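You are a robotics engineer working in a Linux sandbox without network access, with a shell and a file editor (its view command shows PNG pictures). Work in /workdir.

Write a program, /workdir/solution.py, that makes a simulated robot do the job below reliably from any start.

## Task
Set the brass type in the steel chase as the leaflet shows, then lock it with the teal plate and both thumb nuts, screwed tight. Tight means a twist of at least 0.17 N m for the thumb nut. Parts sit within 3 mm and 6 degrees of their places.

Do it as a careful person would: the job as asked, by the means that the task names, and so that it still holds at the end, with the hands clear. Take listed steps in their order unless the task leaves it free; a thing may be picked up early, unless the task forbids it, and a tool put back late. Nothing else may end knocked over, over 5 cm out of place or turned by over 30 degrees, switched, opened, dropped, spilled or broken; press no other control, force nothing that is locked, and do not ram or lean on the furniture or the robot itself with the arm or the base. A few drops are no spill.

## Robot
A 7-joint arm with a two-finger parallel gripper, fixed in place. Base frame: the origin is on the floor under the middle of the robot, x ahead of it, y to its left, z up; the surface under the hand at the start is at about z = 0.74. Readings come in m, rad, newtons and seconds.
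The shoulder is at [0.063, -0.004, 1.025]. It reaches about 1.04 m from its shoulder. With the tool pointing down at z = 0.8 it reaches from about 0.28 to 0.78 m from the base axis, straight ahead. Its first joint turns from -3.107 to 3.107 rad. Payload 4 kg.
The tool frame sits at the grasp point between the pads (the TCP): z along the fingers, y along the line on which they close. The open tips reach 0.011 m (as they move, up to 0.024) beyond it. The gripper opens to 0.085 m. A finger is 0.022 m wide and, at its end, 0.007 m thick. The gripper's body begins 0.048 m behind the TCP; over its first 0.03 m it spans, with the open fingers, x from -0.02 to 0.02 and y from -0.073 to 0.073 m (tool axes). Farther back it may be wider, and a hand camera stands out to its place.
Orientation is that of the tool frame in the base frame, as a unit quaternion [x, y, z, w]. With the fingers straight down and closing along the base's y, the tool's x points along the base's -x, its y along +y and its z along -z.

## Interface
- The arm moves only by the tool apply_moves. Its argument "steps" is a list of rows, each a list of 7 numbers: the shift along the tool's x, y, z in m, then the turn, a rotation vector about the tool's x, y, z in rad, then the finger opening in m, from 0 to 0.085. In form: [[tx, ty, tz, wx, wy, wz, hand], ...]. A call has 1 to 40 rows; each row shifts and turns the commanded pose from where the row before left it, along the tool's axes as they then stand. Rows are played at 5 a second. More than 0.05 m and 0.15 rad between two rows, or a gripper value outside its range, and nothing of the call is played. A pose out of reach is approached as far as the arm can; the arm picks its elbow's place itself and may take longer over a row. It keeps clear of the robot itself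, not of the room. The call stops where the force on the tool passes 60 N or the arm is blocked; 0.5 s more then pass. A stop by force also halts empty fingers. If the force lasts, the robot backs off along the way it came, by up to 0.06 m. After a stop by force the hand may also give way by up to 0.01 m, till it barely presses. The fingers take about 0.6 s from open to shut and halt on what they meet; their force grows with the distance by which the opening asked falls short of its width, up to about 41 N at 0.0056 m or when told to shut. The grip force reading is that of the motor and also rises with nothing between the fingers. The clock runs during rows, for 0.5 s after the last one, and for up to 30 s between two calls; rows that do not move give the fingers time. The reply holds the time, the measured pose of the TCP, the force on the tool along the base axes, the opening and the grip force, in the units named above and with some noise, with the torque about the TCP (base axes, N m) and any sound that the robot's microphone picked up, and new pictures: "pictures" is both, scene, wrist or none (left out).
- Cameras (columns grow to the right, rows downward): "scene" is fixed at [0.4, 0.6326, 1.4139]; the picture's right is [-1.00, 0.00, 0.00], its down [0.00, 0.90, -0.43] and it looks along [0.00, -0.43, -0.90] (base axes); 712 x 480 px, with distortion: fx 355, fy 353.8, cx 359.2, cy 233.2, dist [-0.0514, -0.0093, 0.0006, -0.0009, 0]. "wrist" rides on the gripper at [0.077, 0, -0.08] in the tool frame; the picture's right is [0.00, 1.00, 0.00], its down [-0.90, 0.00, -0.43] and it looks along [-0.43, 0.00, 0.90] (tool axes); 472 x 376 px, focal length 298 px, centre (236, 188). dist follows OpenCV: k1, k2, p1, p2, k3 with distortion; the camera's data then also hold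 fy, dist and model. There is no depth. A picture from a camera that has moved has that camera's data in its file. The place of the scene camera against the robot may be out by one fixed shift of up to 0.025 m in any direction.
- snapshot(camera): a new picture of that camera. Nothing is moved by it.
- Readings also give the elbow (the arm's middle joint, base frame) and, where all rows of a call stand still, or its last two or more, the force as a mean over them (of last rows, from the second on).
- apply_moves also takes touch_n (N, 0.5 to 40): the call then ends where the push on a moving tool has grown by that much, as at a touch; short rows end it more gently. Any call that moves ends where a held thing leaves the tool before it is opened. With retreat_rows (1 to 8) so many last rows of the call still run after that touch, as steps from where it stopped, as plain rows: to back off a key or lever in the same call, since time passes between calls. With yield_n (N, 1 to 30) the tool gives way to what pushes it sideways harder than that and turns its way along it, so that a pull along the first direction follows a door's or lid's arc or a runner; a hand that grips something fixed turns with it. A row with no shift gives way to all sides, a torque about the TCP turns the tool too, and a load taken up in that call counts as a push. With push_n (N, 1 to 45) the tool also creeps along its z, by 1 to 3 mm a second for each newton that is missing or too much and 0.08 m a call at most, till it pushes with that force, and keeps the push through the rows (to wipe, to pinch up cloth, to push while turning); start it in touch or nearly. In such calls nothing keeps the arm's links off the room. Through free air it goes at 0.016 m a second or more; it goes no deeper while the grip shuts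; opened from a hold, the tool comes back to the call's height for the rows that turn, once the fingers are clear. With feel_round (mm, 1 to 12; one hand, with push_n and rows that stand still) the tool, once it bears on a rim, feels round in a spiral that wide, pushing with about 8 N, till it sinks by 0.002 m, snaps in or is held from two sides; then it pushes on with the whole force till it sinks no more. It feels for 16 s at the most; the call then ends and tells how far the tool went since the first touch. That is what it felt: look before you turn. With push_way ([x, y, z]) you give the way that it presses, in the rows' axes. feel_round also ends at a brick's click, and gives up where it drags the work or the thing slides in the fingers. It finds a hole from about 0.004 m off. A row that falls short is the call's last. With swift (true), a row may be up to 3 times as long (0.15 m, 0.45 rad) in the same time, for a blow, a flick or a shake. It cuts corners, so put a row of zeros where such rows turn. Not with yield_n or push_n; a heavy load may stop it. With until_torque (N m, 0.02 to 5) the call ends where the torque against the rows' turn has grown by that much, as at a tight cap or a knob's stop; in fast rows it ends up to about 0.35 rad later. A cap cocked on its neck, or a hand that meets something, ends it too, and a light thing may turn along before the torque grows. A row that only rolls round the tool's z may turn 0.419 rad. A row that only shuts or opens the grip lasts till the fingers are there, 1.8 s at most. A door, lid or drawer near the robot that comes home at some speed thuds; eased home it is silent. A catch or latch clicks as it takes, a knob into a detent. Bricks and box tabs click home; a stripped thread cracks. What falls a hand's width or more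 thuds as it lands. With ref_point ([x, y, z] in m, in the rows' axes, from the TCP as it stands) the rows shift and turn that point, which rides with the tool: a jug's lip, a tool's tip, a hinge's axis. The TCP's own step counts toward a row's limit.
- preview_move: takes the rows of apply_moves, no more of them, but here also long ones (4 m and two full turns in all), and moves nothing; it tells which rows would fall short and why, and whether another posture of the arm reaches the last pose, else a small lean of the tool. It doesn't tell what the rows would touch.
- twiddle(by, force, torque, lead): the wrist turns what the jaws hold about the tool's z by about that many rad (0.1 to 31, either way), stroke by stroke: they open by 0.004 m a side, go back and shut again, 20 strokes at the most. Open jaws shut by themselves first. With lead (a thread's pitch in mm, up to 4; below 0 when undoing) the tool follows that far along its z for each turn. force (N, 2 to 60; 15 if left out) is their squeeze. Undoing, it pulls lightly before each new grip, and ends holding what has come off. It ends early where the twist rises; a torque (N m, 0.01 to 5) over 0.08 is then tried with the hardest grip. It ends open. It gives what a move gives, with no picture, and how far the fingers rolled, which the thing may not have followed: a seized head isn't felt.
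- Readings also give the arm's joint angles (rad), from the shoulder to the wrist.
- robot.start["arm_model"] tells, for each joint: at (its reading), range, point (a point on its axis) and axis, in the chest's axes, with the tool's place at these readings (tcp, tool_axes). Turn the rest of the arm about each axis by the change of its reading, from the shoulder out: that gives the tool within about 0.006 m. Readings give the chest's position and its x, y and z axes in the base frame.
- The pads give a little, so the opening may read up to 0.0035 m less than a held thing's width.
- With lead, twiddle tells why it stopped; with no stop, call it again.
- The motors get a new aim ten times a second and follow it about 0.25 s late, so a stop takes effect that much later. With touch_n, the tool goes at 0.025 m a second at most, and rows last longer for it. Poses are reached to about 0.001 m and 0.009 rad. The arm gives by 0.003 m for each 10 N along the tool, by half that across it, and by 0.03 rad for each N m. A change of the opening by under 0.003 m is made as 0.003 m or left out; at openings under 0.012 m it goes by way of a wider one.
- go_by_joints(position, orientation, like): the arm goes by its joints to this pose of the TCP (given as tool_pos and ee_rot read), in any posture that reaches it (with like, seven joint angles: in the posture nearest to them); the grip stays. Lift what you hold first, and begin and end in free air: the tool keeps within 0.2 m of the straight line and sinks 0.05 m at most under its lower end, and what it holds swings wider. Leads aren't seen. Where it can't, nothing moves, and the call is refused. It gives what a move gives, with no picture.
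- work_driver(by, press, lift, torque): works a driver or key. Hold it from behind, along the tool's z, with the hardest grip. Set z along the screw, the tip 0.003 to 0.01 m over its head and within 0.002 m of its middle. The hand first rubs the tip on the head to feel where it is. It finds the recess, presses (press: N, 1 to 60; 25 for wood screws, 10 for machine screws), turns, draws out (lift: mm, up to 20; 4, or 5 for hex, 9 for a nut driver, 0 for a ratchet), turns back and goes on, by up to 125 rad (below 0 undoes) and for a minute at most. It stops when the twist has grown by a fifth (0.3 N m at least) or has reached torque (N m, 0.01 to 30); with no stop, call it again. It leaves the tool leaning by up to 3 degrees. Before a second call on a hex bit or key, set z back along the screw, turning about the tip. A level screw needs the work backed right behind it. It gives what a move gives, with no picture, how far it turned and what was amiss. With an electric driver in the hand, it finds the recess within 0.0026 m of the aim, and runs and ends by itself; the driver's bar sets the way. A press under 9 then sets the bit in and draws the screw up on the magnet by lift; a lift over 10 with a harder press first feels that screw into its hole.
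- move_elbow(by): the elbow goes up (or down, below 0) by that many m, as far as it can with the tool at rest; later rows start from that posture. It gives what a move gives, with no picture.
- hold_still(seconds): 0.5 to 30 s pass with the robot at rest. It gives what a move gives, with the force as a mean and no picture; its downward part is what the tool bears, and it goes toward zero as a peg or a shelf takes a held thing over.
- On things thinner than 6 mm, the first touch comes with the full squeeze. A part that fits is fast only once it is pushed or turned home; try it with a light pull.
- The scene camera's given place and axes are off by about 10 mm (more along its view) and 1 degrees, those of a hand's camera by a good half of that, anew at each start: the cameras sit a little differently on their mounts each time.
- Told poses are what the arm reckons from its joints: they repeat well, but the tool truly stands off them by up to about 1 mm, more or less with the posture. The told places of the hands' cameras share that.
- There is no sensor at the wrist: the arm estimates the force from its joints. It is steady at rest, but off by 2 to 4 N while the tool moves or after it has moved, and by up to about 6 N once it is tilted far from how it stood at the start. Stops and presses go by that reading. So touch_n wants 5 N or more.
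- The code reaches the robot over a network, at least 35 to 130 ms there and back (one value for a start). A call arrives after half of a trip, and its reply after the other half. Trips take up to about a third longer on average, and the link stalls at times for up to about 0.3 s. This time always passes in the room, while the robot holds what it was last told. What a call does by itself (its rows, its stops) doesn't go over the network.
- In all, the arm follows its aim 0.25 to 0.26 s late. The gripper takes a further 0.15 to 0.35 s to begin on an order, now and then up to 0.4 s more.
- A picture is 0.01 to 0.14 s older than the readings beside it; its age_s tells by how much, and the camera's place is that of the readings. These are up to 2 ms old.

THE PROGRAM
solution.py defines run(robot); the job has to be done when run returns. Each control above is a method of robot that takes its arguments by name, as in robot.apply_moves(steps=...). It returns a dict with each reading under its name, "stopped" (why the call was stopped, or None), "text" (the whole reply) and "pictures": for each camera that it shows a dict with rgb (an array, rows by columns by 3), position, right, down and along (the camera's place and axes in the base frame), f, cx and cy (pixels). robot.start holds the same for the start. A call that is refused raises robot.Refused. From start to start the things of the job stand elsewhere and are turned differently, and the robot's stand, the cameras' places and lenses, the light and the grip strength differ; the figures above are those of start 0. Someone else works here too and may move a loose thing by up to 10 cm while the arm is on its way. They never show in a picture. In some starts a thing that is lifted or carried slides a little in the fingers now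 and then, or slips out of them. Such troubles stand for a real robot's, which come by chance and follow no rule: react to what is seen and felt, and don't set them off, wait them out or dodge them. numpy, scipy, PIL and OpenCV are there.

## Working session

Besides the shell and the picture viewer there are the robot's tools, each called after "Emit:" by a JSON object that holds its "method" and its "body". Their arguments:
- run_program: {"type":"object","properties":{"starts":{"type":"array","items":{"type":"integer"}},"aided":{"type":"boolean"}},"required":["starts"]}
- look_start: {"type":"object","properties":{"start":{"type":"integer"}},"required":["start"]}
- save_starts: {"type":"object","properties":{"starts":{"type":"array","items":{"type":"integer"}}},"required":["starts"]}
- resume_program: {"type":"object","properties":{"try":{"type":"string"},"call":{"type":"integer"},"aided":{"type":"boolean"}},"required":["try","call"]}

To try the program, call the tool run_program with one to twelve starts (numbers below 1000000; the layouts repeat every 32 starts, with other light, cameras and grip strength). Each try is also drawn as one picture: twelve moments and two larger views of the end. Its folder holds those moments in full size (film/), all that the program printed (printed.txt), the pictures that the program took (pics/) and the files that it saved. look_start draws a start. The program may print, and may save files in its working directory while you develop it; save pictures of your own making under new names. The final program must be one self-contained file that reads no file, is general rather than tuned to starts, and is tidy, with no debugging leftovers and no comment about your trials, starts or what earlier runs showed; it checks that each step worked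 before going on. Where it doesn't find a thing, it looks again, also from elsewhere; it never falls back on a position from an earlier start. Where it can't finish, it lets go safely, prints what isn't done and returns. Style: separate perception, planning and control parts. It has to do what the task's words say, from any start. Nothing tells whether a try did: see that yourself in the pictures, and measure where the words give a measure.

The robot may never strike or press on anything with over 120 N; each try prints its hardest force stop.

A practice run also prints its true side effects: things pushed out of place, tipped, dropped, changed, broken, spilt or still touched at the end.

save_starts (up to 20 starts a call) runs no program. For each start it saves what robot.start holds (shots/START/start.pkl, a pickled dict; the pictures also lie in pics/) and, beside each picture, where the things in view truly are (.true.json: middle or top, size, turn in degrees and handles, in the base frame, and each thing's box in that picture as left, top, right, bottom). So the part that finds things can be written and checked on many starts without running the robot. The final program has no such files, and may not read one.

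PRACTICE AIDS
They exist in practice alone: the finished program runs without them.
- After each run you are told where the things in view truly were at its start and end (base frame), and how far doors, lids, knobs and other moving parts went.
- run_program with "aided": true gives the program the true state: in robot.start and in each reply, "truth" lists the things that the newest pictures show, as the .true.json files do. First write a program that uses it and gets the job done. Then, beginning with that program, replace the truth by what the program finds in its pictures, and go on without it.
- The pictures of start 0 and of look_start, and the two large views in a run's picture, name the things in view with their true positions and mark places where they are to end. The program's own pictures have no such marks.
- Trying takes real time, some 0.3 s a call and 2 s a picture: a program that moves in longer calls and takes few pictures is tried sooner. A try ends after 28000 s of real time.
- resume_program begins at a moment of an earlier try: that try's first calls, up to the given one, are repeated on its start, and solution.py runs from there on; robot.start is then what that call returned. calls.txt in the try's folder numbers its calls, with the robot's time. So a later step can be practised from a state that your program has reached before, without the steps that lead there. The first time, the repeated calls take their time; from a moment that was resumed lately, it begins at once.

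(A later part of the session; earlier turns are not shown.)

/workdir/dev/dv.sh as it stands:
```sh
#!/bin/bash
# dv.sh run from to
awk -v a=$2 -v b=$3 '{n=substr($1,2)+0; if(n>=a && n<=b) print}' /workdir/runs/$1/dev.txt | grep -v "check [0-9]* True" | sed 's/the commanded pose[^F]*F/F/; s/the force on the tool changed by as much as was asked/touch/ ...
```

```bash
cd /workdir; cat src/e_parts.py
```

```text
# =============================================================================
# Perception: finding the parts
# =============================================================================

class Part:
    """A part where it was last seen. A die whose glyph was not legible has only a stand-in kind."""

    def __init__(self, kind, T, score=0.0, known=True):
        self.kind, self.T, self.score, self.known = kind, T, score, known
        self.flat = False
        self.handled = False

    @property
    def p(self):
        return self.T[:3, 3]

    @property
    def box(self):
        return self.T, self.kind.half

    @property
    def corners(self):
        return carry(self.T, CORNERS * self.kind.half)

    @property
    def uprightness(self):
        """1 where it stands as it will in the chase, 0 on its side, -1 upside down."""
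        return round(max(T[2, 2] for T in self.poses()))

    def poses(self):
        """All the poses that look the same."""
        return [self.T @ pose(R) for R in self.kind.turns]

    def is_double_of(self, other):
        """Whether both are too close together to be two things."""
        stacked = abs(self.p[2] - other.p[2]) > 0.014 and not self.kind.name == other.kind.name == "nut"
        return distance_across(self.p, other.p) < 0.011 and not stacked

    def at(self, T):
        twin = copy.copy(self)
        twin.T = T
        return twin

    def fit(self, views, slack, **options):
        """The part moved onto its edges in the pictures, and the share of them that was found."""
        T, share = fit_edges(views, self.T, self.kind.edges, self.kind.blocks(), slack, **options)
        return self.at(T), share


class Evidence:
    """The agreement maps of a view, without the pixels that known things account for."""

    def __init__(self, view, bench):
        self.view = bench.prepare(view)
        self.free = view.seen.copy()
        self.stack = None

    def account_for(self, part):
        paint(self.view, self.free, part.corners, 0.0)
        self.stack = None

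    def maps(self):
        """All maps in one tall image with blank borders; its second channel marks usable pixels."""
        if self.stack is None:
            both = np.stack([self.view.agreement * self.free, np.broadcast_to(self.free, self.view.agreement.shape)], -1)
            self.stack = np.vstack(np.pad(both, ((0, 0), (1, 1), (1, 1), (0, 0))))
        return self.stack

    def layer(self, image):
        return np.dstack([image * self.free, self.free])

    def partness(self):
        return self.layer(self.view.agreement[[BRASS, WOOD, FACE]].max(0))


def project_many(view, points, Rs, ps):
    """The pixels of a shape's points for many poses at once."""
    R = (view.T[:3, :3].T @ Rs).astype(np.float32)
    t = ((ps - view.eye) @ view.T[:3, :3]).astype(np.float32)
    c = R @ points.T.astype(np.float32) + t[:, :, None]
    scale = np.float32(view.camera.focal) / np.maximum(c[:, 2], 1e-3)
    return c[:, 0] * scale + np.float32(view.camera.centre[0]), c[:, 1] * scale + np.float32(view.camera.centre[1])


def skin_scores(skin, Rs, ps, evidence):
    """For each pose: the area that agrees with the pictures less that which does not, and the area seen."""
    points, normals, areas, kinds = skin
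    sums = np.zeros((len(Rs), 2))
    for e in evidence:
        rows, columns = e.free.shape
        to_eye = np.einsum("bji,bj->bi", Rs, e.view.eye - ps)
        facing = to_eye @ normals.T / np.linalg.norm(to_eye, axis=1, keepdims=True)
        front = facing.max(0, initial=0) > 0
        if not front.any():
            continue
        u, v = project_many(e.view, points[front], Rs, ps)
        v = np.clip(v + 1, 0, rows + 1) + (kinds[front] * (rows + 2)).astype(np.float32)
        values = cv2.remap(e.maps(), np.clip(u + 1, 0, columns + 1), v, cv2.INTER_LINEAR)
        weights = np.clip(facing[:, front], 0, None) * areas[front] / np.linalg.norm(e.view.eye - ps[0])
        sums += (weights[:, None] @ values)[:, 0]
    return sums.T


def climb(score, T, spread, rounds=7, count=160):
    """Search round a pose for the highest score; spread gives the shifts and turns to begin with."""
    random = np.random.default_rng(0)
    mean, root = np.zeros(6), np.diag(spread)
    for _ in range(rounds):
        steps = mean + random.standard_normal((count, 6)) @ root
        steps[0] = mean
        scores = score(turn(steps[:, 3:]) @ T[:3, :3], T[:3, 3] + steps[:, :3])
        best = steps[np.argsort(-scores)[:count // 7]]
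        root = np.linalg.cholesky(0.75 * np.cov(best.T) + 0.25 * root.T @ root + 1e-14 * np.eye(6)).T
        mean = best.mean(0)
    T = pose(turn(mean[3:]) @ T[:3, :3], T[:3, 3] + mean[:3])
    return T, float(score(T[None, :3, :3], T[None, :3, 3])[0])


class GlyphMatch:
    """Correlates a die's glyph, as it would look from each view near a given pose, with the pictures."""

    CELL = 0.6 * MM

    def __init__(self, kind, T, evidence):
        self.terms = []
        nx, ny = (kind.half[:2] / self.CELL).astype(int)
        x, y = np.meshgrid(np.arange(-nx, nx + 1) * self.CELL, np.arange(-ny, ny + 1) * self.CELL)
        points = np.stack([x, y, np.full(x.shape, kind.half[2])], -1)
        for e in evidence:
            to_eye = carry(inverse(T), e.view.eye) - kind.half[2] * UP
            distance = np.linalg.norm(to_eye)
            if to_eye[2] < 0.4 * distance:
                continue
            lag = to_eye[:2] / to_eye[2] * RELIEF
            top, middle, foot = [self.stencil(kind, x.shape, k * lag) for k in (0, 0.5, 1)]
            look = np.maximum(top, 0.25 * np.maximum(middle, foot))
            look = cv2.GaussianBlur(look, (0, 0), 0.6 * distance / e.view.camera.focal / self.CELL)
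            used = (abs(points[..., :2] - lag) < kind.half[:2] - 0.7 * MM).all(-1) | (top > 0.5)
            pixels = e.view.project(carry(T, points))
            clear = sample(e.free, pixels, border=cv2.BORDER_CONSTANT) > 0.9
            if (clear & used).sum() > 0.7 * used.sum():
                used &= clear
                look = look[used] - look[used].mean()
                weight = used.sum() * self.CELL ** 2 * to_eye[2] / distance ** 2
                self.terms.append((e.view, points[used], look / np.linalg.norm(look), weight))
        self.weight = sum(term[3] for term in self.terms)

    @classmethod
    def stencil(cls, kind, shape, offset):
        fine = np.zeros((shape[0] * 4, shape[1] * 4), np.uint8)
        middle = np.array(fine.shape[::-1]) / 2 - 0.5
        loops = [(((np.array(loop) * MM + offset) * 4 / cls.CELL + middle) * 16).astype(np.int32) for loop in kind.glyph]
        cv2.fillPoly(fine, loops, 255, shift=4)
        return cv2.resize(fine, shape[::-1], interpolation=cv2.INTER_AREA).astype(np.float32) / 255

    def __call__(self, Rs, ps):
        total = np.zeros(len(Rs))
        for view, points, look, weight in self.terms:
            values = cv2.remap(view.light, *project_many(view, points, Rs, ps), cv2.INTER_LINEAR)
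            values -= values.mean(1, keepdims=True)
            total += weight * (values @ look) / (np.linalg.norm(values, axis=1) + 1e-6)
        return total / max(self.weight, 1e-9)


def polish(kind, T, evidence, spread, rounds=6):
    """The best pose near T by colours and glyph. Returns it, its score and the glyph's correlation."""
    match = GlyphMatch(kind, T, evidence) if kind.glyph else None
    weight = 2.0 * match.weight if match else 0.0

    def score(Rs, ps):
        total = skin_scores(kind.fine_skin, Rs, ps, evidence)[0]
        return total + weight * (match(Rs, ps) - 0.6) if weight else total

    T, value = climb(score, T, spread, rounds, 100)
    return T, value, float(match(T[None, :3, :3], T[None, :3, 3])[0]) if weight else None


def read_die(stand_in, T, evidence):
    """Tell which die this is and which way its glyph points, where a view shows its face."""
    names = ["border"] if stand_in.name == "border" else [name for name in GLYPHS if name != "border"]
    steps = np.array(list(itertools.product(np.arange(-2, 3) * 1.2 * MM, np.arange(-2, 3) * 1.2 * MM, (-0.2, -0.1, 0, 0.1, 0.2))))
    spins = turn(steps[:, 2:] * UP)
    facing = sorted(evidence, key=lambda e: -T[:3, 2] @ (e.view.eye - T[:3, 3]) / np.sum((e.view.eye - T[:3, 3]) ** 2))
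    readings = []
    for name in names:
        kind = KINDS[name]
        for quarter in range(0, 4 // len(kind.turns), 2 if name == "border" else 1):
            start = T @ pose(rot_z(quarter * np.pi / 2))
            match = GlyphMatch(kind, start, facing[:2])
            if match.terms:
                Rs, ps = start[:3, :3] @ spins, carry(start, steps * (1, 1, 0))
                scores = match(Rs, ps)
                readings.append((scores.max(), kind, pose(Rs[scores.argmax()], ps[scores.argmax()])))
    readings.sort(key=lambda reading: -reading[0])
    fits = [(kind, *polish(kind, start, evidence, freely(0.8 * MM, 0.06)))
            for score, kind, start in readings[:4] if score > max(0.5, readings[0][0] - 0.15)]
    fits = [fit for fit in fits if fit[3] is not None and fit[3] > 0.7]
    if not fits:
        return None
    kind, T, score, _ = max(fits, key=lambda fit: fit[2])
    return Part(kind, T, score)


def read_nut(spot, evidence, bench):
    """The nut near a spot if the pictures show its dark bore in a bright ring, else None."""
    kind, views = KINDS["nut"], [e.view for e in evidence]
    rings = np.array([(x, y, 0) for r in (1.8, 4.8, 8) for x, y in arc(0, 0, r * MM, r * MM, 0, 315, 8)])

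    def contrast(Rs, ps):
        lights = [cv2.remap(v.light, *project_many(v, rings, Rs, ps), cv2.INTER_LINEAR) for v in views]
        ratios = [light[:, :8].mean(1) / (np.sort(light[:, 8:])[:, :4].mean(1) + 1) for light in lights]
        return 1 - np.minimum(ratios, 1.5).mean(0)

    span = np.arange(-12, 12.1, 1.2) * MM
    ps = (*spot[:2], bench.table) + np.array(list(itertools.product(span, span, np.arange(11, 32, 3) * MM)))
    start = pose(p=ps[contrast(np.tile(np.eye(3), (len(ps), 1, 1)), ps).argmax()])
    top, score = climb(contrast, start, np.array([MM] * 3 + [0] * 3), 4)
    if score < 0.45:
        return None
    leans = [np.zeros(3)] + [0.33 * level(a) for a in np.radians(np.arange(0, 360, 60))]
    guesses = [Part(kind, top @ pose(turn(lean)) @ shift(z=-kind.half[2])) for lean in leans]
    nut, share = max((guess.fit(views, freely(2 * MM, 0.15)) for guess in guesses), key=lambda fit: fit[1])
    return nut if share > 0.35 else None


def rough_poses(kind, rest, spot, evidence, bench):
    """The best of many poses in which a kind of part could rest near a spot."""
    offsets = np.linspace(-1, 1, 7) * (0.024 if kind.name == "border" else 0.008)
    turn_span = 360 if kind.glyph and abs(rest[2, 2]) < 0.5 else 180
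    steps = np.array(list(itertools.product(offsets, offsets, np.radians(np.arange(0, turn_span, 15)))))
    ps = (spot + steps) * (1, 1, 0)
    ps[:, 2] = bench.ground(ps) + abs(rest[2]) @ kind.half
    Rs = turn(steps[:, 2:] * UP) @ rest
    scores = skin_scores(kind.coarse_skin, Rs, ps, evidence)[0]
    return scores.max(), pose(Rs[scores.argmax()], ps[scores.argmax()])


def doubt_of(kind, T, evidence):
    """What a guess has to make up for by its size alone."""
    return 0.4 * skin_scores(kind.coarse_skin, T[None, :3, :3], T[None, :3, 3], evidence)[1, 0]


def identify(spot, evidence, bench):
    """The die, spacer or nut that best explains the pictures round a spot."""
    guesses = [(*rough_poses(KINDS[name], rest, spot, evidence, bench), KINDS[name])
               for name in ("K", "border", "spacer") for rest in KINDS[name].rests]
    guesses.sort(key=lambda guess: -guess[0])
    fits = []
    for score, T, kind in guesses[:7]:
        if score > max(0.5 * guesses[0][0], 0):
            spread = freely(0.012 * max(kind.size) ** 0.4, 0.003 / max(kind.size))
            spread[3:5] = 0.003 / min(kind.size[:2])
            fits.append((kind, *climb(lambda Rs, ps: skin_scores(kind.coarse_skin, Rs, ps, evidence)[0], T, spread)))
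    parts = []
    fits = sorted(((score - doubt_of(kind, T, evidence), kind, T) for kind, T, score in fits), key=lambda fit: -fit[0])
    for score, kind, T in fits[:4]:
        if score < fits[0][0] - 0.4 * abs(fits[0][0]):
            break
        part = read_die(kind, T, evidence) if kind.glyph else None
        if part is None:
            T, score, _ = polish(kind, T, evidence, freely(MM, 0.05))
            part = Part(kind, T, score, known=not kind.glyph)
        parts.append(part)
    best = max(parts, key=lambda part: part.score - doubt_of(part.kind, part.T, evidence), default=None)
    if best is None or not best.known:
        return read_nut(spot if best is None else best.p, evidence, bench) or best
    return best


def settle(part, evidence, bench):
    """Sharpen a part's pose, and lay it exactly flat if it rests on one of its faces."""
    views = [e.view for e in evidence]
    if part.known:
        part = part.fit(views, freely(2 * MM, 0.1), reaches=(4, 3, 2, 2))[0]
    flat = part.at(squared_to(part.T, UP))
    sway = abs(part.corners - flat.corners)[:, 2].max()
    grounds = np.unique(bench.ground(np.vstack([part.corners, part.p])))
    bottom = flat.corners[:, 2].min()
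    ground = grounds[abs(grounds - bottom).argmin()]
    doubt = 1 if part.known else 2
    if sway > (3 if len(grounds) == 1 else 1.2) * MM * doubt or abs(ground - bottom) > 2.5 * MM * doubt:
        return part
    flat.T[2, 3] += ground - bottom
    flat.flat = True
    if part.known:
        return flat.fit(views, levelly(2 * MM, 0.1), reaches=(3, 2))[0]
    return flat.at(polish(part.kind, flat.T, evidence, levelly(MM, 0.05))[0])


def agreement_of(part, evidence, covers=()):
    """How well the part's outline, where no cover hides it, is filled with its colours: from -1 to 1."""
    skin, sums = part.kind.fine_skin, np.zeros((2, 1))
    for e in evidence:
        clear = ~hidden(carry(part.T, skin[0]), e.view.eye, covers)
        sums += skin_scores([column[clear] for column in skin], part.T[None, :3, :3], part.p[None], [e])
    return float(sums[0, 0] / (sums[1, 0] + 1e-9))


def nearest_evidence(evidence, point, count=6):
    seeing = [e for e in evidence if e.view.sees(point, 5)]
    return sorted(seeing, key=lambda e: np.linalg.norm(e.view.eye - point))[:count]


def from_above(maps, pixels):
    """The mean of the views' maps, each a value and a weight, on a grid."""
    sums = sum(sample(m, p, border=cv2.BORDER_CONSTANT) for m, p in zip(maps, pixels))
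    return sums[..., 0] / (sums[..., 1] + 0.3)


def read_plate(T, evidence, bench):
    """The plate near a pose, turned so that its holes are where the pictures show them, and how well it fits."""
    kind = KINDS["plate"]
    T, score, _ = polish(kind, T, evidence, freely(4 * MM, 0.06), 10)
    holes = [(HOLE_X + dx * MM, s * STUD_Y + dy * MM, kind.half[2])
             for s in (-1, 1) for dx in (-2, 0, 2) for dy in (-2, 0, 2)]

    def tealness(side):
        return sum(sample(e.layer(e.view.agreement[TEAL] - 1)[..., 0], e.view.project(carry(side.T, holes))[None]).sum()
                   for e in evidence)

    part = settle(min((Part(kind, T @ pose(rot_z(a)), score) for a in (0, np.pi)), key=tealness), evidence, bench)
    return part, part.fit([e.view for e in evidence], freely(0.3 * MM, 0.005), reaches=(2,))[1]


def leaning_plates(T, evidence):
    """The best few poses for a plate that leans on something or lies on top of it, near pose T."""
    skin = KINDS["plate"].coarse_skin
    starts = [T @ pose(rot_x(tip) @ rot_y(lean), height * UP) for height in (0.008, 0.025)
              for tip, lean in ((0, 0), (0.25, 0), (-0.25, 0), (0, 0.5), (0, -0.5), (0, 1.0), (0, -1.0))]
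    fits = [climb(lambda Rs, ps: skin_scores(skin, Rs, ps, evidence)[0], start, freely(7 * MM, 0.15), 10)
            for start in starts]
    return [T for T, _ in sorted(fits, key=lambda fit: -fit[1])[:3]]


def find_plate(evidence, bench, around=None, radius=0.0):
    """The plate, or None."""
    grid = bench.grid(2 * MM, bench.table + 0.013, around, radius + 0.07)
    teal = from_above([e.layer(e.view.agreement[TEAL]) for e in evidence], [e.view.project(grid) for e in evidence])
    _, labels, stats, _ = cv2.connectedComponentsWithStats((teal > 0.2).astype(np.uint8))
    for label in 1 + np.nonzero((stats[1:, cv2.CC_STAT_AREA] > 300) & (stats[1:, cv2.CC_STAT_AREA] < 2600))[0]:
        middle, size, degrees = cv2.minAreaRect(grid[labels == label][:, :2] / np.float32(MM))
        spot = np.array([middle[0] * MM, middle[1] * MM, bench.table + 0.008])
        near = nearest_evidence(evidence, spot)
        if not near or around is not None and distance_across(spot, around) > radius:
            continue
        T = pose(rot_z(np.radians(degrees + 90 * (size[0] > size[1]))), spot)
        fits = [read_plate(T, near, bench)]
        if fits[0][1] < 0.8:
            fits += [read_plate(start, near, bench) for start in leaning_plates(T, near)]
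        part, share = max(fits, key=lambda fit: fit[1])
        if share > 0.3 and agreement_of(part, near) > 0.5:
            return part
    return None


def too_big(partness):
    """Where a map from above shows patches that have the parts' colours but are far larger than they."""
    def cores(mask, width):
        return cv2.morphologyEx(mask.astype(np.uint8), cv2.MORPH_OPEN, np.ones((width, width)), borderValue=0)

    _, patches = cv2.connectedComponents((partness > 0.1).astype(np.uint8))
    large = np.isin(patches, patches[cores(partness > 0.1, 25) > 0])
    return cv2.dilate(cores(partness > -0.3, 31) | large, np.ones((9, 9)))


def find_parts(views, bench, loose, fitted, around=None, radius=0.0):
    """The parts that the views show besides the known loose and fitted ones, all over the bench or round a point."""
    evidence = [Evidence(view, bench) for view in views]
    for e, part in itertools.product(evidence, loose + fitted):
        e.account_for(part)
    parts = []

    def take(part):
        parts.append(part)
        for e in evidence:
            e.account_for(part)

    plate = find_plate(evidence, bench, around, radius)
    if plate is not None:
        take(plate)
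    grid = bench.grid(2 * MM, bench.table + 0.014, around, radius + 0.08)
    grid[..., 2] = np.maximum(grid[..., 2], bench.ground(grid) + 0.008)
    pixels = [e.view.project(grid).astype(np.float32) for e in evidence]

    def partness():
        return cv2.GaussianBlur(from_above([e.partness() for e in evidence], pixels), (0, 0), 1.5)

    untried = 1 - too_big(partness())
    if around is not None:
        untried[np.linalg.norm(grid[..., :2] - around[:2], axis=-1) > radius] = 0
    for _ in range(45):
        _, strength, _, (i, j) = cv2.minMaxLoc(partness() * untried)
        if strength < 0.2:
            break
        cv2.circle(untried, (i, j), 4, 0, -1)
        near = nearest_evidence(evidence, grid[j, i])
        part = identify(grid[j, i].astype(float), near, bench) if len(near) > 1 else None
        if part is None or any(part.is_double_of(other) for other in loose + fitted + parts):
            continue
        if agreement_of(part, near) > (0.2 if part.known and part.kind.material == BRASS else 0.45):
            take(settle(part, near, bench))
    return parts


def confirm(part, views, bench, others, slack, axes=np.eye(3)):
    """The part as fresh pictures show it near where it is thought to be, or None if it is not there."""
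    evidence = [Evidence(view, bench) for view in views]
    if not part.known:
        return part if agreement_of(part, evidence) > 0.3 else None
    covers = [other.box for other in others if np.linalg.norm(other.p - part.p) < 0.1] + chase_boxes(bench.chase)[1:]
    seen, share = part.fit(views, slack, covers=covers, reaches=(6, 4, 3, 2), axes=axes)
    match = GlyphMatch(part.kind, seen.T, evidence) if part.kind.glyph else None
    if match and match.terms:
        good = match(seen.T[None, :3, :3], seen.p[None])[0] > 0.65
    else:
        good = share > 0.35 and agreement_of(seen, evidence, covers) > 0.2
    if good and len(views) == 1:
        seen = seen.at(pose(seen.T[:3, :3], part.p + doubt_distance(seen.p - part.p, views[0].eye - part.p, slack, axes)))
    return seen if good else None


def doubt_distance(step, ray, slack, axes):
    """The likeliest true shift for one seen in a single picture, which tells little along its ray."""
    along = np.outer(ray, ray) / (ray @ ray)
    sureness = (np.eye(3) - along) / (0.15 * MM) ** 2 + along / (2 * MM) ** 2
    return np.linalg.solve(sureness + axes @ np.diag(slack[:3] ** -2.0) @ axes.T, sureness @ step)


class World:
    """The bench, the loose parts on it and the state of the places in the chase, by their numbers.

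    doubted are places that want a close look, started the nuts that stand on their studs but are not tight.
    """

    def __init__(self, bench):
        self.bench = bench
        self.loose = []
        self.filled, self.doubted, self.started = set(), set(), {}
        self.setbacks = []

    @property
    def chase(self):
        return self.bench.chase

    def open_places(self):
        return [number for number in range(len(PLACES)) if number not in self.filled]

    def in_place(self, number):
        kind, T = PLACES[number]
        return Part(kind, self.chase @ T)

    def fitted(self):
        return [self.in_place(number) for number in sorted(self.filled)] + list(self.started.values())

    def parts(self, without=None):
        return [part for part in self.loose if part is not without] + self.fitted()

    def part_at(self, point, radius):
        near = [part for part in self.loose if distance_across(part.p, point) < radius]
        return min(near, key=lambda part: distance_across(part.p, point), default=None)

    def setbacks_near(self, T):
        """How often something has failed at about this tool pose."""
        return sum(np.linalg.norm(T[:3, 3] - failed[:3, 3]) < 0.012 and np.trace(T[:3, :3].T @ failed[:3, :3]) > 2.9
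                   for failed in self.setbacks)

    def sits_in(self, part, number):
        """Whether a part stands as it should in a place."""
        errors = inverse(self.in_place(number).T) @ np.array(part.poses())
        return any(np.all(abs(error[:3, 3]) < PLACE_SLACK) and np.linalg.norm(turn_vector(error[:3, :3])) < PLACE_TURN
                   for error in errors)

    def is_locked(self, number):
        """Whether a filled place is held fast by the parts that were fitted after it."""
        later = NUTS if number == PLATE else [PLATE] if number < PLATE else []
        return number in self.filled and any(other in self.filled or other in self.started for other in later)

    def check_place(self, number, views):
        """Take in what the views show of a place."""
        home = self.in_place(number)
        others = [part for part in self.fitted() if not part.is_double_of(home)]
        slack = levelly(2 * MM, 0.05) if len(views) == 1 else freely(MM, 0.015)
        if number in NUTS:
            guesses = [home.at(shift(z=height * MM) @ home.T) for height in (0, 3, 6)]
            home = max((guess.fit(views, slack) for guess in guesses), key=lambda fit: fit[1])[0]
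        seen = confirm(home, views, self.bench, others, slack)
        good = seen is not None and self.sits_in(seen, number)
        self.started.pop(number, None)
        if number in self.filled and not good:
            self.filled.remove(number)
            self.doubted.add(number)
        if number in NUTS and number not in self.filled and seen is not None:
            self.started[number] = seen
        elif good:
            self.filled.add(number)

    def update(self, views, around=None, radius=0.0):
        """Replace what was known round a point, or all over the bench, by what the views show."""
        def is_near(point):
            return around is None or distance_across(point, around) <= radius

        numbers = [number for number in range(len(PLACES)) if is_near(self.in_place(number).p)]
        if numbers:
            self.refit_chase([view for view in views if view.sees(self.bench.middle, -100)], levelly(MM, 0.01))
        for number in numbers:
            seeing = [view for view in views if view.sees(self.in_place(number).p)]
            if len(seeing) > 1 and not self.is_locked(number):
                self.check_place(number, seeing)
        stay = [part for part in self.loose
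                if not is_near(part.p) and not any(part.is_double_of(other) for other in self.fitted())]
        found = find_parts(views, self.bench, stay, self.fitted(), around, radius)
        for part in found:
            part.handled = any(old.handled and distance_across(old.p, part.p) < 0.012 for old in self.loose)
        self.loose = stay + found

    def refit_chase(self, views, slack, held=()):
        """Move the chase onto its edges in fresh pictures. Returns whether they were found."""
        if not views:
            return False
        covers = [(part.T, part.kind.half + 1.5 * MM) for part in [*self.parts(), *held]]
        middle = shift(*CHASE_MIDDLE)
        points, ways, numbers = CHASE_EDGES
        blocks = [np.array(block) - CHASE_MIDDLE for block in CHASE_BLOCKS]
        T, share = fit_edges(views, self.chase @ middle, (points - CHASE_MIDDLE, ways, numbers), blocks,
                             slack, covers, (6, 4, 3, 2, 2))
        if share > 0.5:
            self.bench.chase = T @ inverse(middle)
        return share > 0.5
```

```bash
cd /workdir; cat src/f_paths.py src/d_bench.py; cat dev/hook.py dev/lib.py
```

```text
# =============================================================================
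# Planning: paths and viewpoints
# =============================================================================

# The hand and what it holds travel this high over the table, above all that lies on it.
HOVER = 0.048


class Obstacles:
    """Boxes to keep clear of."""

    def __init__(self, boxes):
        self.T, self.half = pack(boxes)

    def distances(self, points):
        """From each point to each box."""
        local = np.einsum("bji,abj->abi", self.T[:, :3, :3], points[:, None] - self.T[:, :3, 3])
        return np.linalg.norm(np.maximum(abs(local) - self.half, 0), axis=2)

    def clearances(self, T, shapes, most=0.01):
        """How far each box is from the shapes that ride on pose T, up to most."""
        poses, halves = T @ shapes[0], shapes[1]
        a, b = np.nonzero(self.distances(poses[:, :3, 3]) < np.linalg.norm(halves, axis=1)[:, None] + most)
        out = np.full(len(self.T), most)
        np.minimum.at(out, b, gaps(poses[a], halves[a], self.T[b], self.half[b]))
        return out

    def clearance(self, T, shapes):
        return self.clearances(T, shapes).min()


def air_limits(world):
    """What bounds the room in which the hand travels."""
    bench = world.bench
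    return Obstacles([bench.top(HOVER - 6 * MM), *bench.walls(), *(part.box for part in world.loose)])


@functools.lru_cache(maxsize=64)
def hand_shapes(opening, held=None):
    """The boxes of the hand and of what it holds, in the tool's frame."""
    return pack(hand_boxes(opening) + ([held.box] if held else []))


def lowest(T, shapes):
    poses = T @ shapes[0]
    return (poses[:, 2, 3] - (abs(poses[:, 2, :3]) * shapes[1]).sum(1)).min()


def lifted(T, shapes, world):
    """The pose straight above T at which the hand may travel."""
    T = shift(z=max(0.0, world.bench.table + HOVER - lowest(T, shapes))) @ T
    limits = air_limits(world)
    for rise in np.arange(0, 0.05, 0.005):
        if limits.clearance(shift(z=rise) @ T, shapes) > 5 * MM:
            return shift(z=rise) @ T
    return T


def lean_and_yaw(R):
    """Split a tool orientation into a lean about a level axis and a yaw."""
    axis = np.cross(-UP, R[:, 2])
    size = np.linalg.norm(axis)
    lean = axis / size * np.arctan2(size, -R[2, 2]) if size > 1e-9 else np.zeros(3)
    return lean, heading(turn(-lean) @ R @ DOWN)


def straight_path(start, goal, step=0.045):
    """Poses on a straight line; the hand yaws the way round that the last joint allows."""
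    (lean0, yaw0), (lean1, yaw1) = lean_and_yaw(start[:3, :3]), lean_and_yaw(goal[:3, :3])
    way = goal[:3, 3] - start[:3, 3]
    short = wrap(yaw1 - yaw0)
    for yaw in (short, short - np.copysign(2 * np.pi, short), short):
        angle = np.hypot(yaw, np.linalg.norm(lean1 - lean0))
        n = max(1, int(np.ceil(max(np.linalg.norm(way) / step, angle / 0.14))))
        poses = [pose(turn(lean0 + (lean1 - lean0) * t) @ rot_z(yaw0 + yaw * t) @ DOWN, start[:3, 3] + way * t)
                 for t in np.linspace(0, 1, n + 1)]
        rolls = [q[6] for q in map(joint_angles, poses) if q is not None]
        if np.all(abs(np.diff(rolls)) < np.pi):
            break
    return poses[1:]


def viewpoint(target, distance, yaw, slant=0.0, toward=None):
    """The tool pose whose camera looks at target, slanted from the vertical toward a bearing."""
    upright = rot_z(yaw) @ rot_y(np.arcsin(-CAMERA_MOUNT[0, 2])) @ DOWN
    toward = yaw if toward is None else toward
    R = turn(slant * np.array([np.sin(toward), -np.cos(toward), 0])) @ upright
    eye = np.asarray(target) - distance * R @ CAMERA_MOUNT[:3, 2]
    return pose(R, eye - R @ CAMERA_MOUNT[:3, 3])


def bearing(point):
    return np.arctan2(point[1] - SHOULDER[1], point[0] - SHOULDER[0])


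def plan_view(target, distance, slant, toward, joints, is_free):
    """A handy, free tool pose for a look at target, as near to the wished direction as can be."""
    for farther, outward in itertools.product((0, 0.04, 0.08, 0.14), (0, 0.15, 0.3, 0.45, 0.6)):
        lean = slant * level(toward) + outward * level(bearing(target))
        options = []
        for yaw in bearing(target) + np.radians(np.arange(30, 331, 30)):
            T = viewpoint(target, distance + farther, yaw, np.linalg.norm(lean), np.arctan2(lean[1], lean[0]))
            if reachable(T):
                q = joint_angles(T)
                options.append((np.linalg.norm(q - joints) + 2 * (q[3] - 1.5) ** 2 + 3 * (1 + T[2, 2]), T))
        for _, T in sorted(options, key=lambda option: option[0]):
            if is_free(T):
                return T
    return None


def hub_pose(point, reach, z):
    """The hand pointing down with all joints at ease, on the way from the robot to a point."""
    way = bearing(point)
    return pose(rot_z(way + np.pi) @ DOWN, SHOULDER * (1, 1, 0) + reach * level(way) + z * UP)


def plan_route(start, goal, shapes, world):
    """Waypoints of a free way between two poses in the air, or None."""
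    limits = air_limits(world)
    allowed = min(0.0, limits.clearance(start, shapes) - MM)
    room = min(0.03, joint_room(start) - 0.01)
    hub = hub_pose(np.mean([start[:3, 3], goal[:3, 3]], 0), 0.46, world.bench.table + 0.17)

    def works(route):
        poses = [start]
        for waypoint in route:
            poses += straight_path(poses[-1], waypoint, 0.03)
        if any(joint_room(T) < room or joint_angles(T) is None for T in poses[1:]):
            return False
        steps = np.diff([joint_angles(T) for T in poses[1:]], axis=0)
        return np.all(abs(steps) < 0.7) and all(limits.clearance(T, shapes) > allowed for T in poses[1:])

    for by_hub, (rise, inward) in itertools.product((False, True), ((0, 0), (0.03, 0), (0.06, 0.03), (0.12, 0.08))):
        first, last = [pose(p=rise * UP - inward * level(bearing(T[:3, 3]))) @ T for T in (start, goal)]
        route = [first] * (rise > 0) + [hub] * by_hub + [last] * (rise > 0) + [goal]
        if works(route):
            return route
    return None


# =============================================================================
# Perception: materials, the boards and the leaflet
# =============================================================================

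# Material, weight, mean and spread of log(red / green), log(green / blue) and log(green),
# all taken relative to the table's colour.
COLOURS = (
    (TABLE, 3.0, (0.0, 0.01, -0.05), (0.025, 0.03, 0.25)), (TABLE, 1.0, (0.02, 0.03, -0.6), (0.035, 0.04, 0.22)),
    (TABLE, 1.0, (-0.03, -0.085, -0.3), (0.025, 0.03, 0.4)), (TABLE, 0.1, (-0.02, -0.04, 0.45), (0.04, 0.04, 0.1)),
    (MAT, 3.0, (-0.18, 0.045, -0.82), (0.045, 0.04, 0.27)),
    (RIM, 3.0, (0.13, 0.23, -0.1), (0.04, 0.05, 0.22)), (RIM, 1.0, (-0.02, 0.15, -0.5), (0.07, 0.06, 0.2)),
    (RIM, 1.0, (0.17, 0.25, -0.7), (0.06, 0.07, 0.25)),
    (BRASS, 1.0, (0.1, 0.66, -1.1), (0.06, 0.16, 0.28)), (BRASS, 1.0, (0.2, 0.6, -0.3), (0.04, 0.08, 0.25)),
    (BRASS, 0.5, (0.12, 0.52, 0.25), (0.05, 0.08, 0.13)),
    (GLYPH, 0.7, (0.06, 0.27, 0.3), (0.035, 0.06, 0.13)), (GLYPH, 0.4, (0.09, 0.28, -0.4), (0.04, 0.08, 0.4)),
    (GLYPH, 0.1, (-0.03, 0.15, 0.47), (0.04, 0.07, 0.07)),
    (BLACK, 1.0, (0.07, 0.08, -1.38), (0.045, 0.1, 0.24)),
    (WOOD, 1.0, (0.31, 0.21, -0.62), (0.045, 0.055, 0.2)), (WOOD, 1.0, (0.34, 0.3, -1.4), (0.055, 0.09, 0.28)),
    (TEAL, 2.0, (-0.7, -0.07, -0.35), (0.12, 0.04, 0.27)), (TEAL, 1.0, (-0.6, 0.0, -1.2), (0.13, 0.1, 0.35)),
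)

# How well a pixel of each material (rows) speaks for brass, wood, teal and a die's face (columns).
AGREEMENT = np.array([(1, -0.3, -0.5, 0.4), (-0.3, 1, -0.5, -0.3), (-1, -1, 1, -1), (0, 0, 0, 0),
                      (0.6, -0.3, -0.5, 1), (0, -0.1, -0.1, 1), (-1, -1, -1, -1), (-1, -1, -1, -1),
                      (-1, -1, -1, -1)], np.float32)


def table_colour(views):
    pixels = np.vstack([v.rgb[::6, ::6].reshape(-1, 3) for v in views])
    return np.median(pixels[pixels[:, 1] > np.percentile(pixels[:, 1], 45)], axis=0)


def materials(view, near_rim):
    """For each pixel, how likely each material is."""
    logs = np.log((cv2.GaussianBlur(view.rgb, (0, 0), 0.5) + 4) / (view.camera.table_colour + 4))
    features = (logs[..., 0] - logs[..., 1], logs[..., 1] - logs[..., 2], logs[..., 1])
    odds = np.zeros((len(AGREEMENT),) + logs.shape[:2], np.float32)
    for material, weight, means, spreads in COLOURS:
        closeness = 1 / (1 + sum(((f - m) / s) ** 2 for f, m, s in zip(features, means, spreads)) / 8)
        odds[material] += np.square(closeness * closeness * closeness) * float(weight / np.prod(spreads))
    odds[RIM] *= near_rim
    return odds / (odds.sum(0) + 0.02)


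def paint(view, image, points, value, grow=0):
    """Fill the outline of these points."""
    ahead = (points - view.eye) @ view.T[:3, 2] > 0.005
    if ahead.sum() > 2:
        hull = cv2.convexHull((np.clip(view.project(points[ahead]), -2000, 2000) * 16).astype(np.int32))
        cv2.fillConvexPoly(image, hull, value, shift=4)
        if grow:
            cv2.polylines(image, [hull], True, value, 2 * grow, shift=4)


def box_points(shape):
    T, half = shape
    steps = np.array(list(itertools.product(np.linspace(-1, 1, 5), repeat=3)))
    return carry(T, steps * half)


class Bench:
    """The table round the chase, with the two boards and the leaflet on it."""

    FRONT, BACK, SIDE = 0.222, 0.32, 0.59

    def __init__(self, chase, leaflet):
        self.chase, self.leaflet = chase, leaflet
        self.middle = carry(chase, CHASE_MIDDLE)
        self.table = chase[2, 3] - CHASE_BASE
        self.low = self.middle[:2] - (self.FRONT, self.SIDE)
        self.high = self.middle[:2] + (self.BACK, self.SIDE)
        self.boards = []

    def grid(self, cell, z, around=None, radius=0.0):
        low, high = self.low, self.high
        if around is not None:
            low, high = np.maximum(low, around[:2] - radius), np.minimum(high, around[:2] + radius)
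        x, y = np.meshgrid(*[np.arange(a, b, cell) for a, b in zip(low, high)])
        return np.stack([x, y, np.full(x.shape, z)], -1).astype(np.float32)

    def ground(self, points):
        """The height of the table, the board or the chase's floor under the points."""
        z = np.full(np.shape(points)[:-1], self.table)
        for T, half in self.boards + chase_boxes(self.chase)[:1]:
            z[(abs(carry(inverse(T), points)[..., :2]) < half[:2]).all(-1)] = T[2, 3] + half[2]
        return z

    def walls(self):
        """What may stand round the table, and the leaflet with some room to spare."""
        x, y = self.middle[:2]
        sides = [box((x - 1, y + s * (self.SIDE - 0.01), 0), (x + 1, y + s, 2)) for s in (-1, 1)]
        return sides + [(T, half + 8 * MM) for T, half in self.leaflet]

    def top(self, height=0.0):
        """The table as a box, raised by a height."""
        return box((*self.low - 0.02, 0.5), (*self.high + 0.5, self.table + height))

    def open_pixels(self, view):
        """Where the picture shows the table and what lies on it."""
        rows, columns = view.rgb.shape[:2]
        pixels = np.indices((columns, rows), np.float32).T
        spots = view.on_level(pixels, self.table + 0.01)[..., :2]
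        mask = ((spots > self.low) & (spots < self.high)).all(-1).astype(np.uint8)
        for shape in view.fingers() + self.leaflet:
            paint(view, mask, box_points(shape), 0)
        return mask.astype(np.float32)

    def rim_pixels(self, view):
        near = np.full(view.rgb.shape[:2], 0.0 if self.boards else 1.0, np.float32)
        for T, half in self.boards:
            for axis, side in itertools.product((0, 1), (-1, 1)):
                low, high = -half - 1.5 * MM, half + 1.5 * MM
                low[axis], high[axis] = side * (half[axis] - 5.5 * MM), side * (half[axis] + 1.5 * MM)
                paint(view, near, box_points(box(low, high, T)), 1.0)
        return near

    def find_boards(self, views):
        self.boards = []
        grid = self.grid(MM, self.table + MAT_HEIGHT)
        total, count = np.zeros((2,) + grid.shape[:2], np.float32)
        for view in views:
            pixels, seen = view.project(grid), self.open_pixels(view)
            total += sample(materials(view, 1.0)[MAT] * seen, pixels, border=cv2.BORDER_CONSTANT)
            count += sample(seen, pixels, border=cv2.BORDER_CONSTANT)
        green = cv2.morphologyEx((total > 0.5 * count + 0.01).astype(np.uint8), cv2.MORPH_OPEN, np.ones((7, 7)))
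        _, labels, stats, _ = cv2.connectedComponentsWithStats(green)
        for label in 1 + np.nonzero(stats[1:, cv2.CC_STAT_AREA] > 8000)[0]:
            middle, size, degrees = cv2.minAreaRect(grid[labels == label][:, :2] / np.float32(MM))
            half = np.array(size) * MM / 2 + 4 * MM
            T = pose(rot_z(np.radians(degrees)), (middle[0] * MM, middle[1] * MM, self.table))
            self.boards.append(box((*-half, 0), (*half, MAT_HEIGHT), T))

    def prepare(self, view):
        """Give the view its maps of agreement with the parts' materials."""
        if not hasattr(view, "agreement"):
            view.seen = self.open_pixels(view)
            view.agreement = np.tensordot(AGREEMENT.T, materials(view, self.rim_pixels(view)), 1)
        return view


def raised_points(views):
    """Points of printed detail that two views agree on."""
    sift = cv2.SIFT_create()
    features = [sift.detectAndCompute(v.rgb[..., 1].astype(np.uint8), None) for v in views]
    found = [np.zeros((0, 3))]
    for (a, (keys_a, marks_a)), (b, (keys_b, marks_b)) in itertools.combinations(zip(views, features), 2):
        if min(len(keys_a), len(keys_b)) < 2 or np.linalg.norm(a.eye - b.eye) < 0.06:
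            continue
        pairs = [m for m, n in cv2.BFMatcher().knnMatch(marks_a, marks_b, k=2) if m.distance < 0.8 * n.distance]
        if not pairs:
            continue
        ra, rb = a.rays([keys_a[m.queryIdx].pt for m in pairs]), b.rays([keys_b[m.trainIdx].pt for m in pairs])
        normal = np.cross(ra, rb)
        size = (normal * normal).sum(1) + 1e-12
        depth = (np.cross(b.eye - a.eye, rb) * normal).sum(1) / size
        good = (abs(normal @ (b.eye - a.eye)) / np.sqrt(size) < 1.5 * MM) & (depth > 0.1) & (depth < 0.8) & (size > 0.02)
        found.append((a.eye + depth[:, None] * ra)[good])
    return np.vstack(found)


def find_leaflet(views, table):
    """The leaflet as a thin leaning box, in a list that is empty if none stands there."""
    points = raised_points(views)
    points = points[points[:, 2] > table + 0.02]
    if len(points) < 25:
        return []
    best = np.zeros(len(points), bool)
    for a, b, c in np.random.default_rng(0).choice(points, (400, 3)):
        normal = np.cross(b - a, c - a)
        on_plane = abs((points - a) @ normal) < 3 * MM * np.linalg.norm(normal)
        if on_plane.sum() > best.sum() and abs(normal[2]) < 0.9 * np.linalg.norm(normal):
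            best = on_plane
    if best.sum() < 25:
        return []
    middle = points[best].mean(0)
    normal = np.linalg.svd(points[best] - middle, full_matrices=False)[2][2]
    normal *= np.sign(normal[2])
    across = np.cross(UP, normal) / np.hypot(*normal[:2])
    upward = np.cross(normal, across)
    T = pose(np.c_[across, upward, normal], middle - upward * (middle[2] - table) / upward[2])
    spread = carry(inverse(T), points[best])
    left, right = np.sort(spread[:, 0])[[1, -2]]
    margin = max(0.02, LEAFLET_WIDTH - 0.01 - (right - left))
    return [box((left - margin, 0, -0.01), (right + margin, LEAFLET_HEIGHT, 2 * MM), T)]
import pickle, time, traceback, sys, os
np.set_printoptions(precision=1,suppress=True,linewidth=200)
LOG=[]; TAG=[None]; DEV=open('dev.txt','w',buffering=1); T0=time.process_time(); BASE=[0]; STATES={}
def dv(*a): print('#%d'%(len(LOG)-1+BASE[0]),*a,file=DEV)
_note=Arm.note
def _n(self,reply):
    reply['tag']=TAG[0]; LOG.append(reply); _note(self,reply)
    if reply.get('stopped'): dv('   STOP',TAG[0],reply['stopped'][:150],'F',reply['contact_force'],'p',self.T[:3,3]*1000)
    for k in reply:
        if ('out of reach' in k or 'short' in k) and TAG[0]!='raise_elbow': dv('   SHORT',k,reply[k])
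Arm.note=_n
def save_log(): pickle.dump(LOG,open('log.pkl','wb')); pickle.dump(STATES,open('states.pkl','wb'))
def pd(p):
    if p is None: return 'None'
    t=np.degrees(min(np.arccos(np.clip(T[2,2],-1,1)) for T in p.poses()))
    return '%s%s@%s t%.0f%s'%(p.kind.name,'' if p.known else '?',(p.p*1000).round().astype(int),t,'f' if p.flat else '')
def err(A,B): E=inverse(A)@B; return '%s %s'%(E[:3,3]*1000,np.degrees(turn_vector(E[:3,:3])))
def lean(T): return int(np.degrees(np.arccos(min(1,-T[2,2]))))
def spy(cls,name,before=None,after=None):
    f=getattr(cls,name)
    def g(self,*a,**k):
        old=TAG[0]; TAG[0]=name; m=before(self,*a) if before else None
        try: r=f(self,*a,**k)
        finally: TAG[0]=old
        if after: after(self,r,m,*a)
        return r
    setattr(cls,name,g)
def _st(job,n):
    STATES[len(LOG)-1+BASE[0]]=pickle.dumps(dict(bench=job.world.bench.__dict__,cam=job.arm.camera.__dict__,filled=job.world.filled,setbacks=job.world.setbacks,doubted=job.world.doubted,started={n:p.T for n,p in job.world.started.items()},
        loose=[(p.kind.name,p.T,p.known,p.flat,p.handled) for p in job.world.loose],aim=job.arm.aim))
    dv('== place',n,PLACES[n][0].name,'cpu %.0f'%(time.process_time()-T0))
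def restore(robot,path,call):
    s=pickle.loads(pickle.load(open(path+'/states.pkl','rb'))[call]); BASE[0]=call
    cam=Camera.__new__(Camera); cam.__dict__.update(s['cam']); arm=Arm.__new__(Arm); arm.robot,arm.camera,arm.aim=robot,cam,s['aim']; arm.note(robot.start)
    b=Bench.__new__(Bench); b.__dict__.update(s['bench']); w=World(b); w.filled=s['filled']; w.setbacks=s['setbacks']
    for n,T,k,f,h in s['loose']: p=Part(KINDS[n],T,0,k); p.flat,p.handled=f,h; w.loose.append(p)
    w.doubted=s.get('doubted',set()); w.started={n:Part(KINDS['nut'],T) for n,T in s.get('started',{}).items()}
    return Job(arm,w)
spy(Job,'advance',_st); spy(Arm,'raise_elbow')
spy(Job,'examine',None,lambda s,r,m,p:dv(' examine',pd(p),'->',pd(r),'d',(r.p-p.p)*1000 if r else ''))
spy(Job,'search',lambda s,p:dv(' search',p*1000),lambda s,r,m,p:dv('  found',[pd(q) for q in s.world.loose if distance_across(q.p,p)<.14]))
spy(Job,'first_survey',None,lambda s,r,m,v:dv('survey',len(s.world.loose),[pd(q) for q in s.world.loose]))
spy(Job,'sweep',lambda s:dv('sweep'))
NM=[0]; MAXM=[14]
def _mis(s,m):
    dv(' MISHAP',m); NM[0]+=1
    if NM[0]>MAXM[0]: raise GiveUp('dev: too many mishaps')
spy(Job,'recover',_mis)
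spy(Hand,'hover_over',None,lambda s,r,m,p,g:dv(' hover',err(g.part.T,r.part.T),'lean',lean(g.goal),'spare',round(g.spare*1000)))
spy(Hand,'take',None,lambda s,r,m,p,g:dv(' took w%.1f'%(s.width*1000),err(inverse(g.tool),s.held.T),'F',s.arm.force))
spy(Hand,'put_down',None,lambda s,r,m,e:dv(' put',pd(e),'lean',lean(s.arm.T)))
spy(Hand,'bring',lambda s,p:(s.held.T,s.world.chase),lambda s,r,m,p:dv(' bring hold',err(pose(p=m[0][:3,3]),pose(s.held.T[:3,:3]@m[0][:3,:3].T,s.held.p)),'chase',err(m[1]@p,s.world.chase@p)))
for n in('set_type','lay_plate','screw_on','tighten','unscrew'): spy(Hand,n)
spy(Hand,'shove',lambda s,a,b,o:dv(' shove',a[:3,3]*1000,b[:3,3]*1000,'lean',lean(a)))
spy(Arm,'go_by_joints',lambda s,T:dv(' BYJOINTS',s.joints))
spy(World,'check_place',lambda s,n,v:n in s.filled,lambda s,r,m,n,v:dv('  UNFILLED',n) if m and n not in s.filled else None)
spy(Hand,'find_studs',None,lambda s,r,m,p,rim:dv(' studs h %.1f'%(1000*(s.height_over(p)-rim)),s.arm.reply.get('the tool went since the first touch'),s.arm.force))
spy(Hand,'let_go',lambda s,x:dv(' let go F',s.arm.force,'p',s.arm.T[:3,3]*1000))
spy(Arm,'twiddle',None,lambda s,r,m,*a:dv(' twiddle',r,s.T[:3,3]*1000,{k:v for k,v in s.reply.items() if k not in ('text','pictures','truth','tag','elbow','joint angles','chest position','chest axes','ee_rot','time_s','tool_pos','contact_force','finger_force','mean force','stopped')}))
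_sits=World.sits_in
def _s(w,p,n):
    r=_sits(w,p,n)
    if not r or n>=PLATE or TAG[0] not in('search','examine','sweep'): dv(' check',n,r,err(w.in_place(n).T,max(p.poses(),key=lambda T:np.trace(T[:3,:3].T@w.in_place(n).T[:3,:3]))))
    return r
World.sits_in=_s
_run=run
def guarded(f):
    def g(robot):
        try: f(robot)
        except Exception: traceback.print_exc(file=sys.stdout)
        save_log(); print('calls',len(LOG),'cpu %.0f'%(time.process_time()-T0))
    return g
"""Load the pieces of src/ into one namespace for offline work."""
import glob, pickle, sys, time, os
sys.path.insert(0,'/workdir/dev')
for _f in sorted(glob.glob('/workdir/src/[a-z]_*.py')): exec(compile(open(_f).read(),_f,'exec'),globals())
from mont import mont
np.set_printoptions(precision=3,suppress=True,linewidth=200)
def replies(run): return pickle.load(open(f'/workdir/runs/{run}/log.pkl','rb'))
def views_of(run,cam=None):
    R=[r for r in replies(run) if r.get('pictures') and 'wrist' in r['pictures']]
    cam=cam or Camera(R[0]['pictures']['wrist']); V=[]
    for r in R:
        v=View(r,cam); v.tag=r.get('tag'); v.truth=r.get('truth'); V.append(v)
    return V,cam
def crop(v,p,half=0.03,size=200,gain=1):
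    p=np.array(p); c=v.project(p); r=half*v.camera.focal/((p-v.eye)@v.T[:3,2]); k=2*r/size
    A=np.array([[k,0,c[0]-r+k/2],[0,k,c[1]-r+k/2]])
    im=cv2.warpAffine(np.clip(v.rgb[...,::-1]*gain,0,255).astype(np.uint8),A,(size,size),flags=cv2.INTER_CUBIC|cv2.WARP_INVERSE_MAP)
    def pen(P,col=(0,255,0)):
        for u in (v.project(P)-A[:,2])/k:
            if abs(u).max()<5000: cv2.circle(im,(int(u[0]*16),int(u[1]*16)),5,col,-1,cv2.LINE_AA,4)
    return im,pen
def mosaic(V,xs,ys,z):
    X,Y=np.meshgrid(xs,ys); P=np.stack([X,Y,0*X+z],-1); best=np.full(X.shape,-1e9); out=np.zeros(X.shape+(3,),np.float32)
    for v in V:
        uv=v.project(P); ok=v.inside(uv)&~hidden(P.reshape(-1,3),v.eye,v.fingers(.004)).reshape(X.shape)
        sc=np.where(ok,-np.hypot(X-v.eye[0],Y-v.eye[1]),-1e10); m=sc>best; best[m]=sc[m]; out[m]=sample(v.rgb,uv)[m]
    return out[...,::-1].clip(0,255).astype(np.uint8).copy()
def data009(s):
    M,f,C,tr=pickle.load(open('/workdir/dev/cal009.pkl','rb'))[s]; V,cam=views_of(f'009_start{s}'); cam.mount,cam.focal=M,f
    for v in V: v.mount_at(M)
    return V,cam,C,tr
S009=(0,1,9,11,15,17,18,27,45,62)
def short(n): return n.split()[1].upper() if n.startswith('letter') else {'locking plate':'plate','thumb nut':'nut'}.get(n,n.split()[0])
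def bench009(s):
    V,cam,C,tr=data009(s); O=[v for v in V if v.tag in('over','tall')]; Sv=[v for v in V if v.tag=='survey']
    cam.table_colour=table_colour(Sv); B=Bench(C,find_leaflet(O,C[2,3]-CHASE_BASE)); B.find_boards(Sv)
    return V,Sv,B,tr
def show_part(part,v,size=150,gain=1.3):
    im,pen=crop(v,part.p,max(.024,max(part.kind.size)*.65),size,gain); P=carry(part.T,part.kind.edges[0])
    pen(P[~hidden(P,v.eye,[box(a,b,part.T) for a,b in part.kind.blocks()])]); return im
def compare(parts,tr,verbose=True):
    left=list(parts); out=[]
    for t in tr:
        n=short(t['name']); c=np.array(t['centre']); p=min(parts,key=lambda p:np.linalg.norm(p.p-c)); d=(p.p-c)*1000
        if np.linalg.norm(d)>10: out.append(f'MISSING {n} {c}'); continue
        if p in left: left.remove(p)
        yaw=min(abs(np.degrees(wrap(heading(T)-np.radians(t['yaw'])))) for T in p.poses() ); tl=np.degrees(p.tilt)
        bad=(p.known and p.kind.name!=n) or (not p.known and t['tilt']<45) or np.abs(d).max()>1.7 or (t['tilt']<45 and yaw>4) or abs(tl-t['tilt'])>5
        if bad or verbose>1: out.append(f"{n}->{p.kind.name}{'' if p.known else '?'} d{d.round(1)} yaw {yaw:.0f} tilt {tl:.0f}/{t['tilt']}")
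    return out,left
Part.tilt=property(lambda s:min(np.arccos(np.clip(T[2,2],-1,1)) for T in s.poses()))
def world009(s):
    B,P=pickle.load(open(f'/workdir/dev/world{s}.pkl','rb')); W=World(B)
    for n,T,k,f in P: p=Part(KINDS[n],T,0,k); p.flat=f; W.loose.append(p)
    return W
def load_run(run):
    L=replies(run); S=pickle.load(open(f'/workdir/runs/{run}/states.pkl','rb')); return L,S
def state_at(S,call):
    k=max(c for c in S if c<=call); s=pickle.loads(S[k]); cam=Camera.__new__(Camera); cam.__dict__.update(s['cam'])
    b=Bench.__new__(Bench); b.__dict__.update(s['bench']); w=World(b); w.filled=s['filled']; w.setbacks=s['setbacks']
    for n,T,kn,f,h in s['loose']: p=Part(KINDS[n],T,0,kn); p.flat,p.handled=f,h; w.loose.append(p)
    w.started={n:Part(KINDS['nut'],T) for n,T in s.get('started',{}).items()}
    return w,cam
def views_in(L,cam,a,b,base=0): return [View(r,cam) for r in L[a-base:b+1-base] if r.get('pictures') and 'wrist' in r['pictures']]
def bgr(v,g=1): return np.clip(v.rgb[...,::-1]*g,0,255).astype(np.uint8).copy()
def rows(L,a,b):
    for i in range(a,b+1):
        r=L[i]; print(i,r['tag'],'t%.0f'%r['time_s'],np.round(np.array(r['tool_pos'])*1000,1),r['contact_force'],'o%.1f'%(r['opening']*1000),'q3 %.2f'%r['joint angles'][2],(r['stopped'] or '')[:60],{k:r[k] for k in('fingers rolled','strokes','the tool went since the first touch') if k in r} or '')
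```

```bash
cd /workdir; dev/dv.sh 017_start5 165 205 230
```

```text
#168 let go F [ 0.3 -4.1 0.8] p [699.8 90.6 786.6]
#171 == place 1 K cpu 23
#178 examine K@[786 296 751] t0f -> K@[786 296 751] t0f d [ 0. -0.5 0. ]
#180 hover [0.1 0.4 0. ] [-0. -0. 0.] lean 11 spare 12
#184 took w18.4 [ 0. 0.8 -0.3] [ 0.1 -0. -0. ] F [-2.1 -1.4 0.1]
#186 STOP put_down row 10: touch; F [-1.0, -1.6, 1.1] p [511.5 338.4 784.6]
#186 MISHAP the spot for the K is not free
#190 STOP put_down row 10: touch; F [-1.7, -1.1, 1.2] p [511.9 339.8 784.3]
#193 STOP put_down row 10: touch; F [-0.9, -1.6, 1.4] p [508.6 378.3 784.1]
#197 STOP put_down row 10: touch; F [-1.5, -1.0, 1.3] p [509.8 412.5 784.4]
#200 STOP put_down row 10: touch; F [-1.5, -1.8, 1.6] p [512.5 170.9 784.2]
#201 STOP None row 3: touch; F [-1.7, -1.8, 1.3] p [512.6 171. 784.2]
#201 let go F [-1.7 -1.8 1.3] p [512.6 171. 784.2]
```

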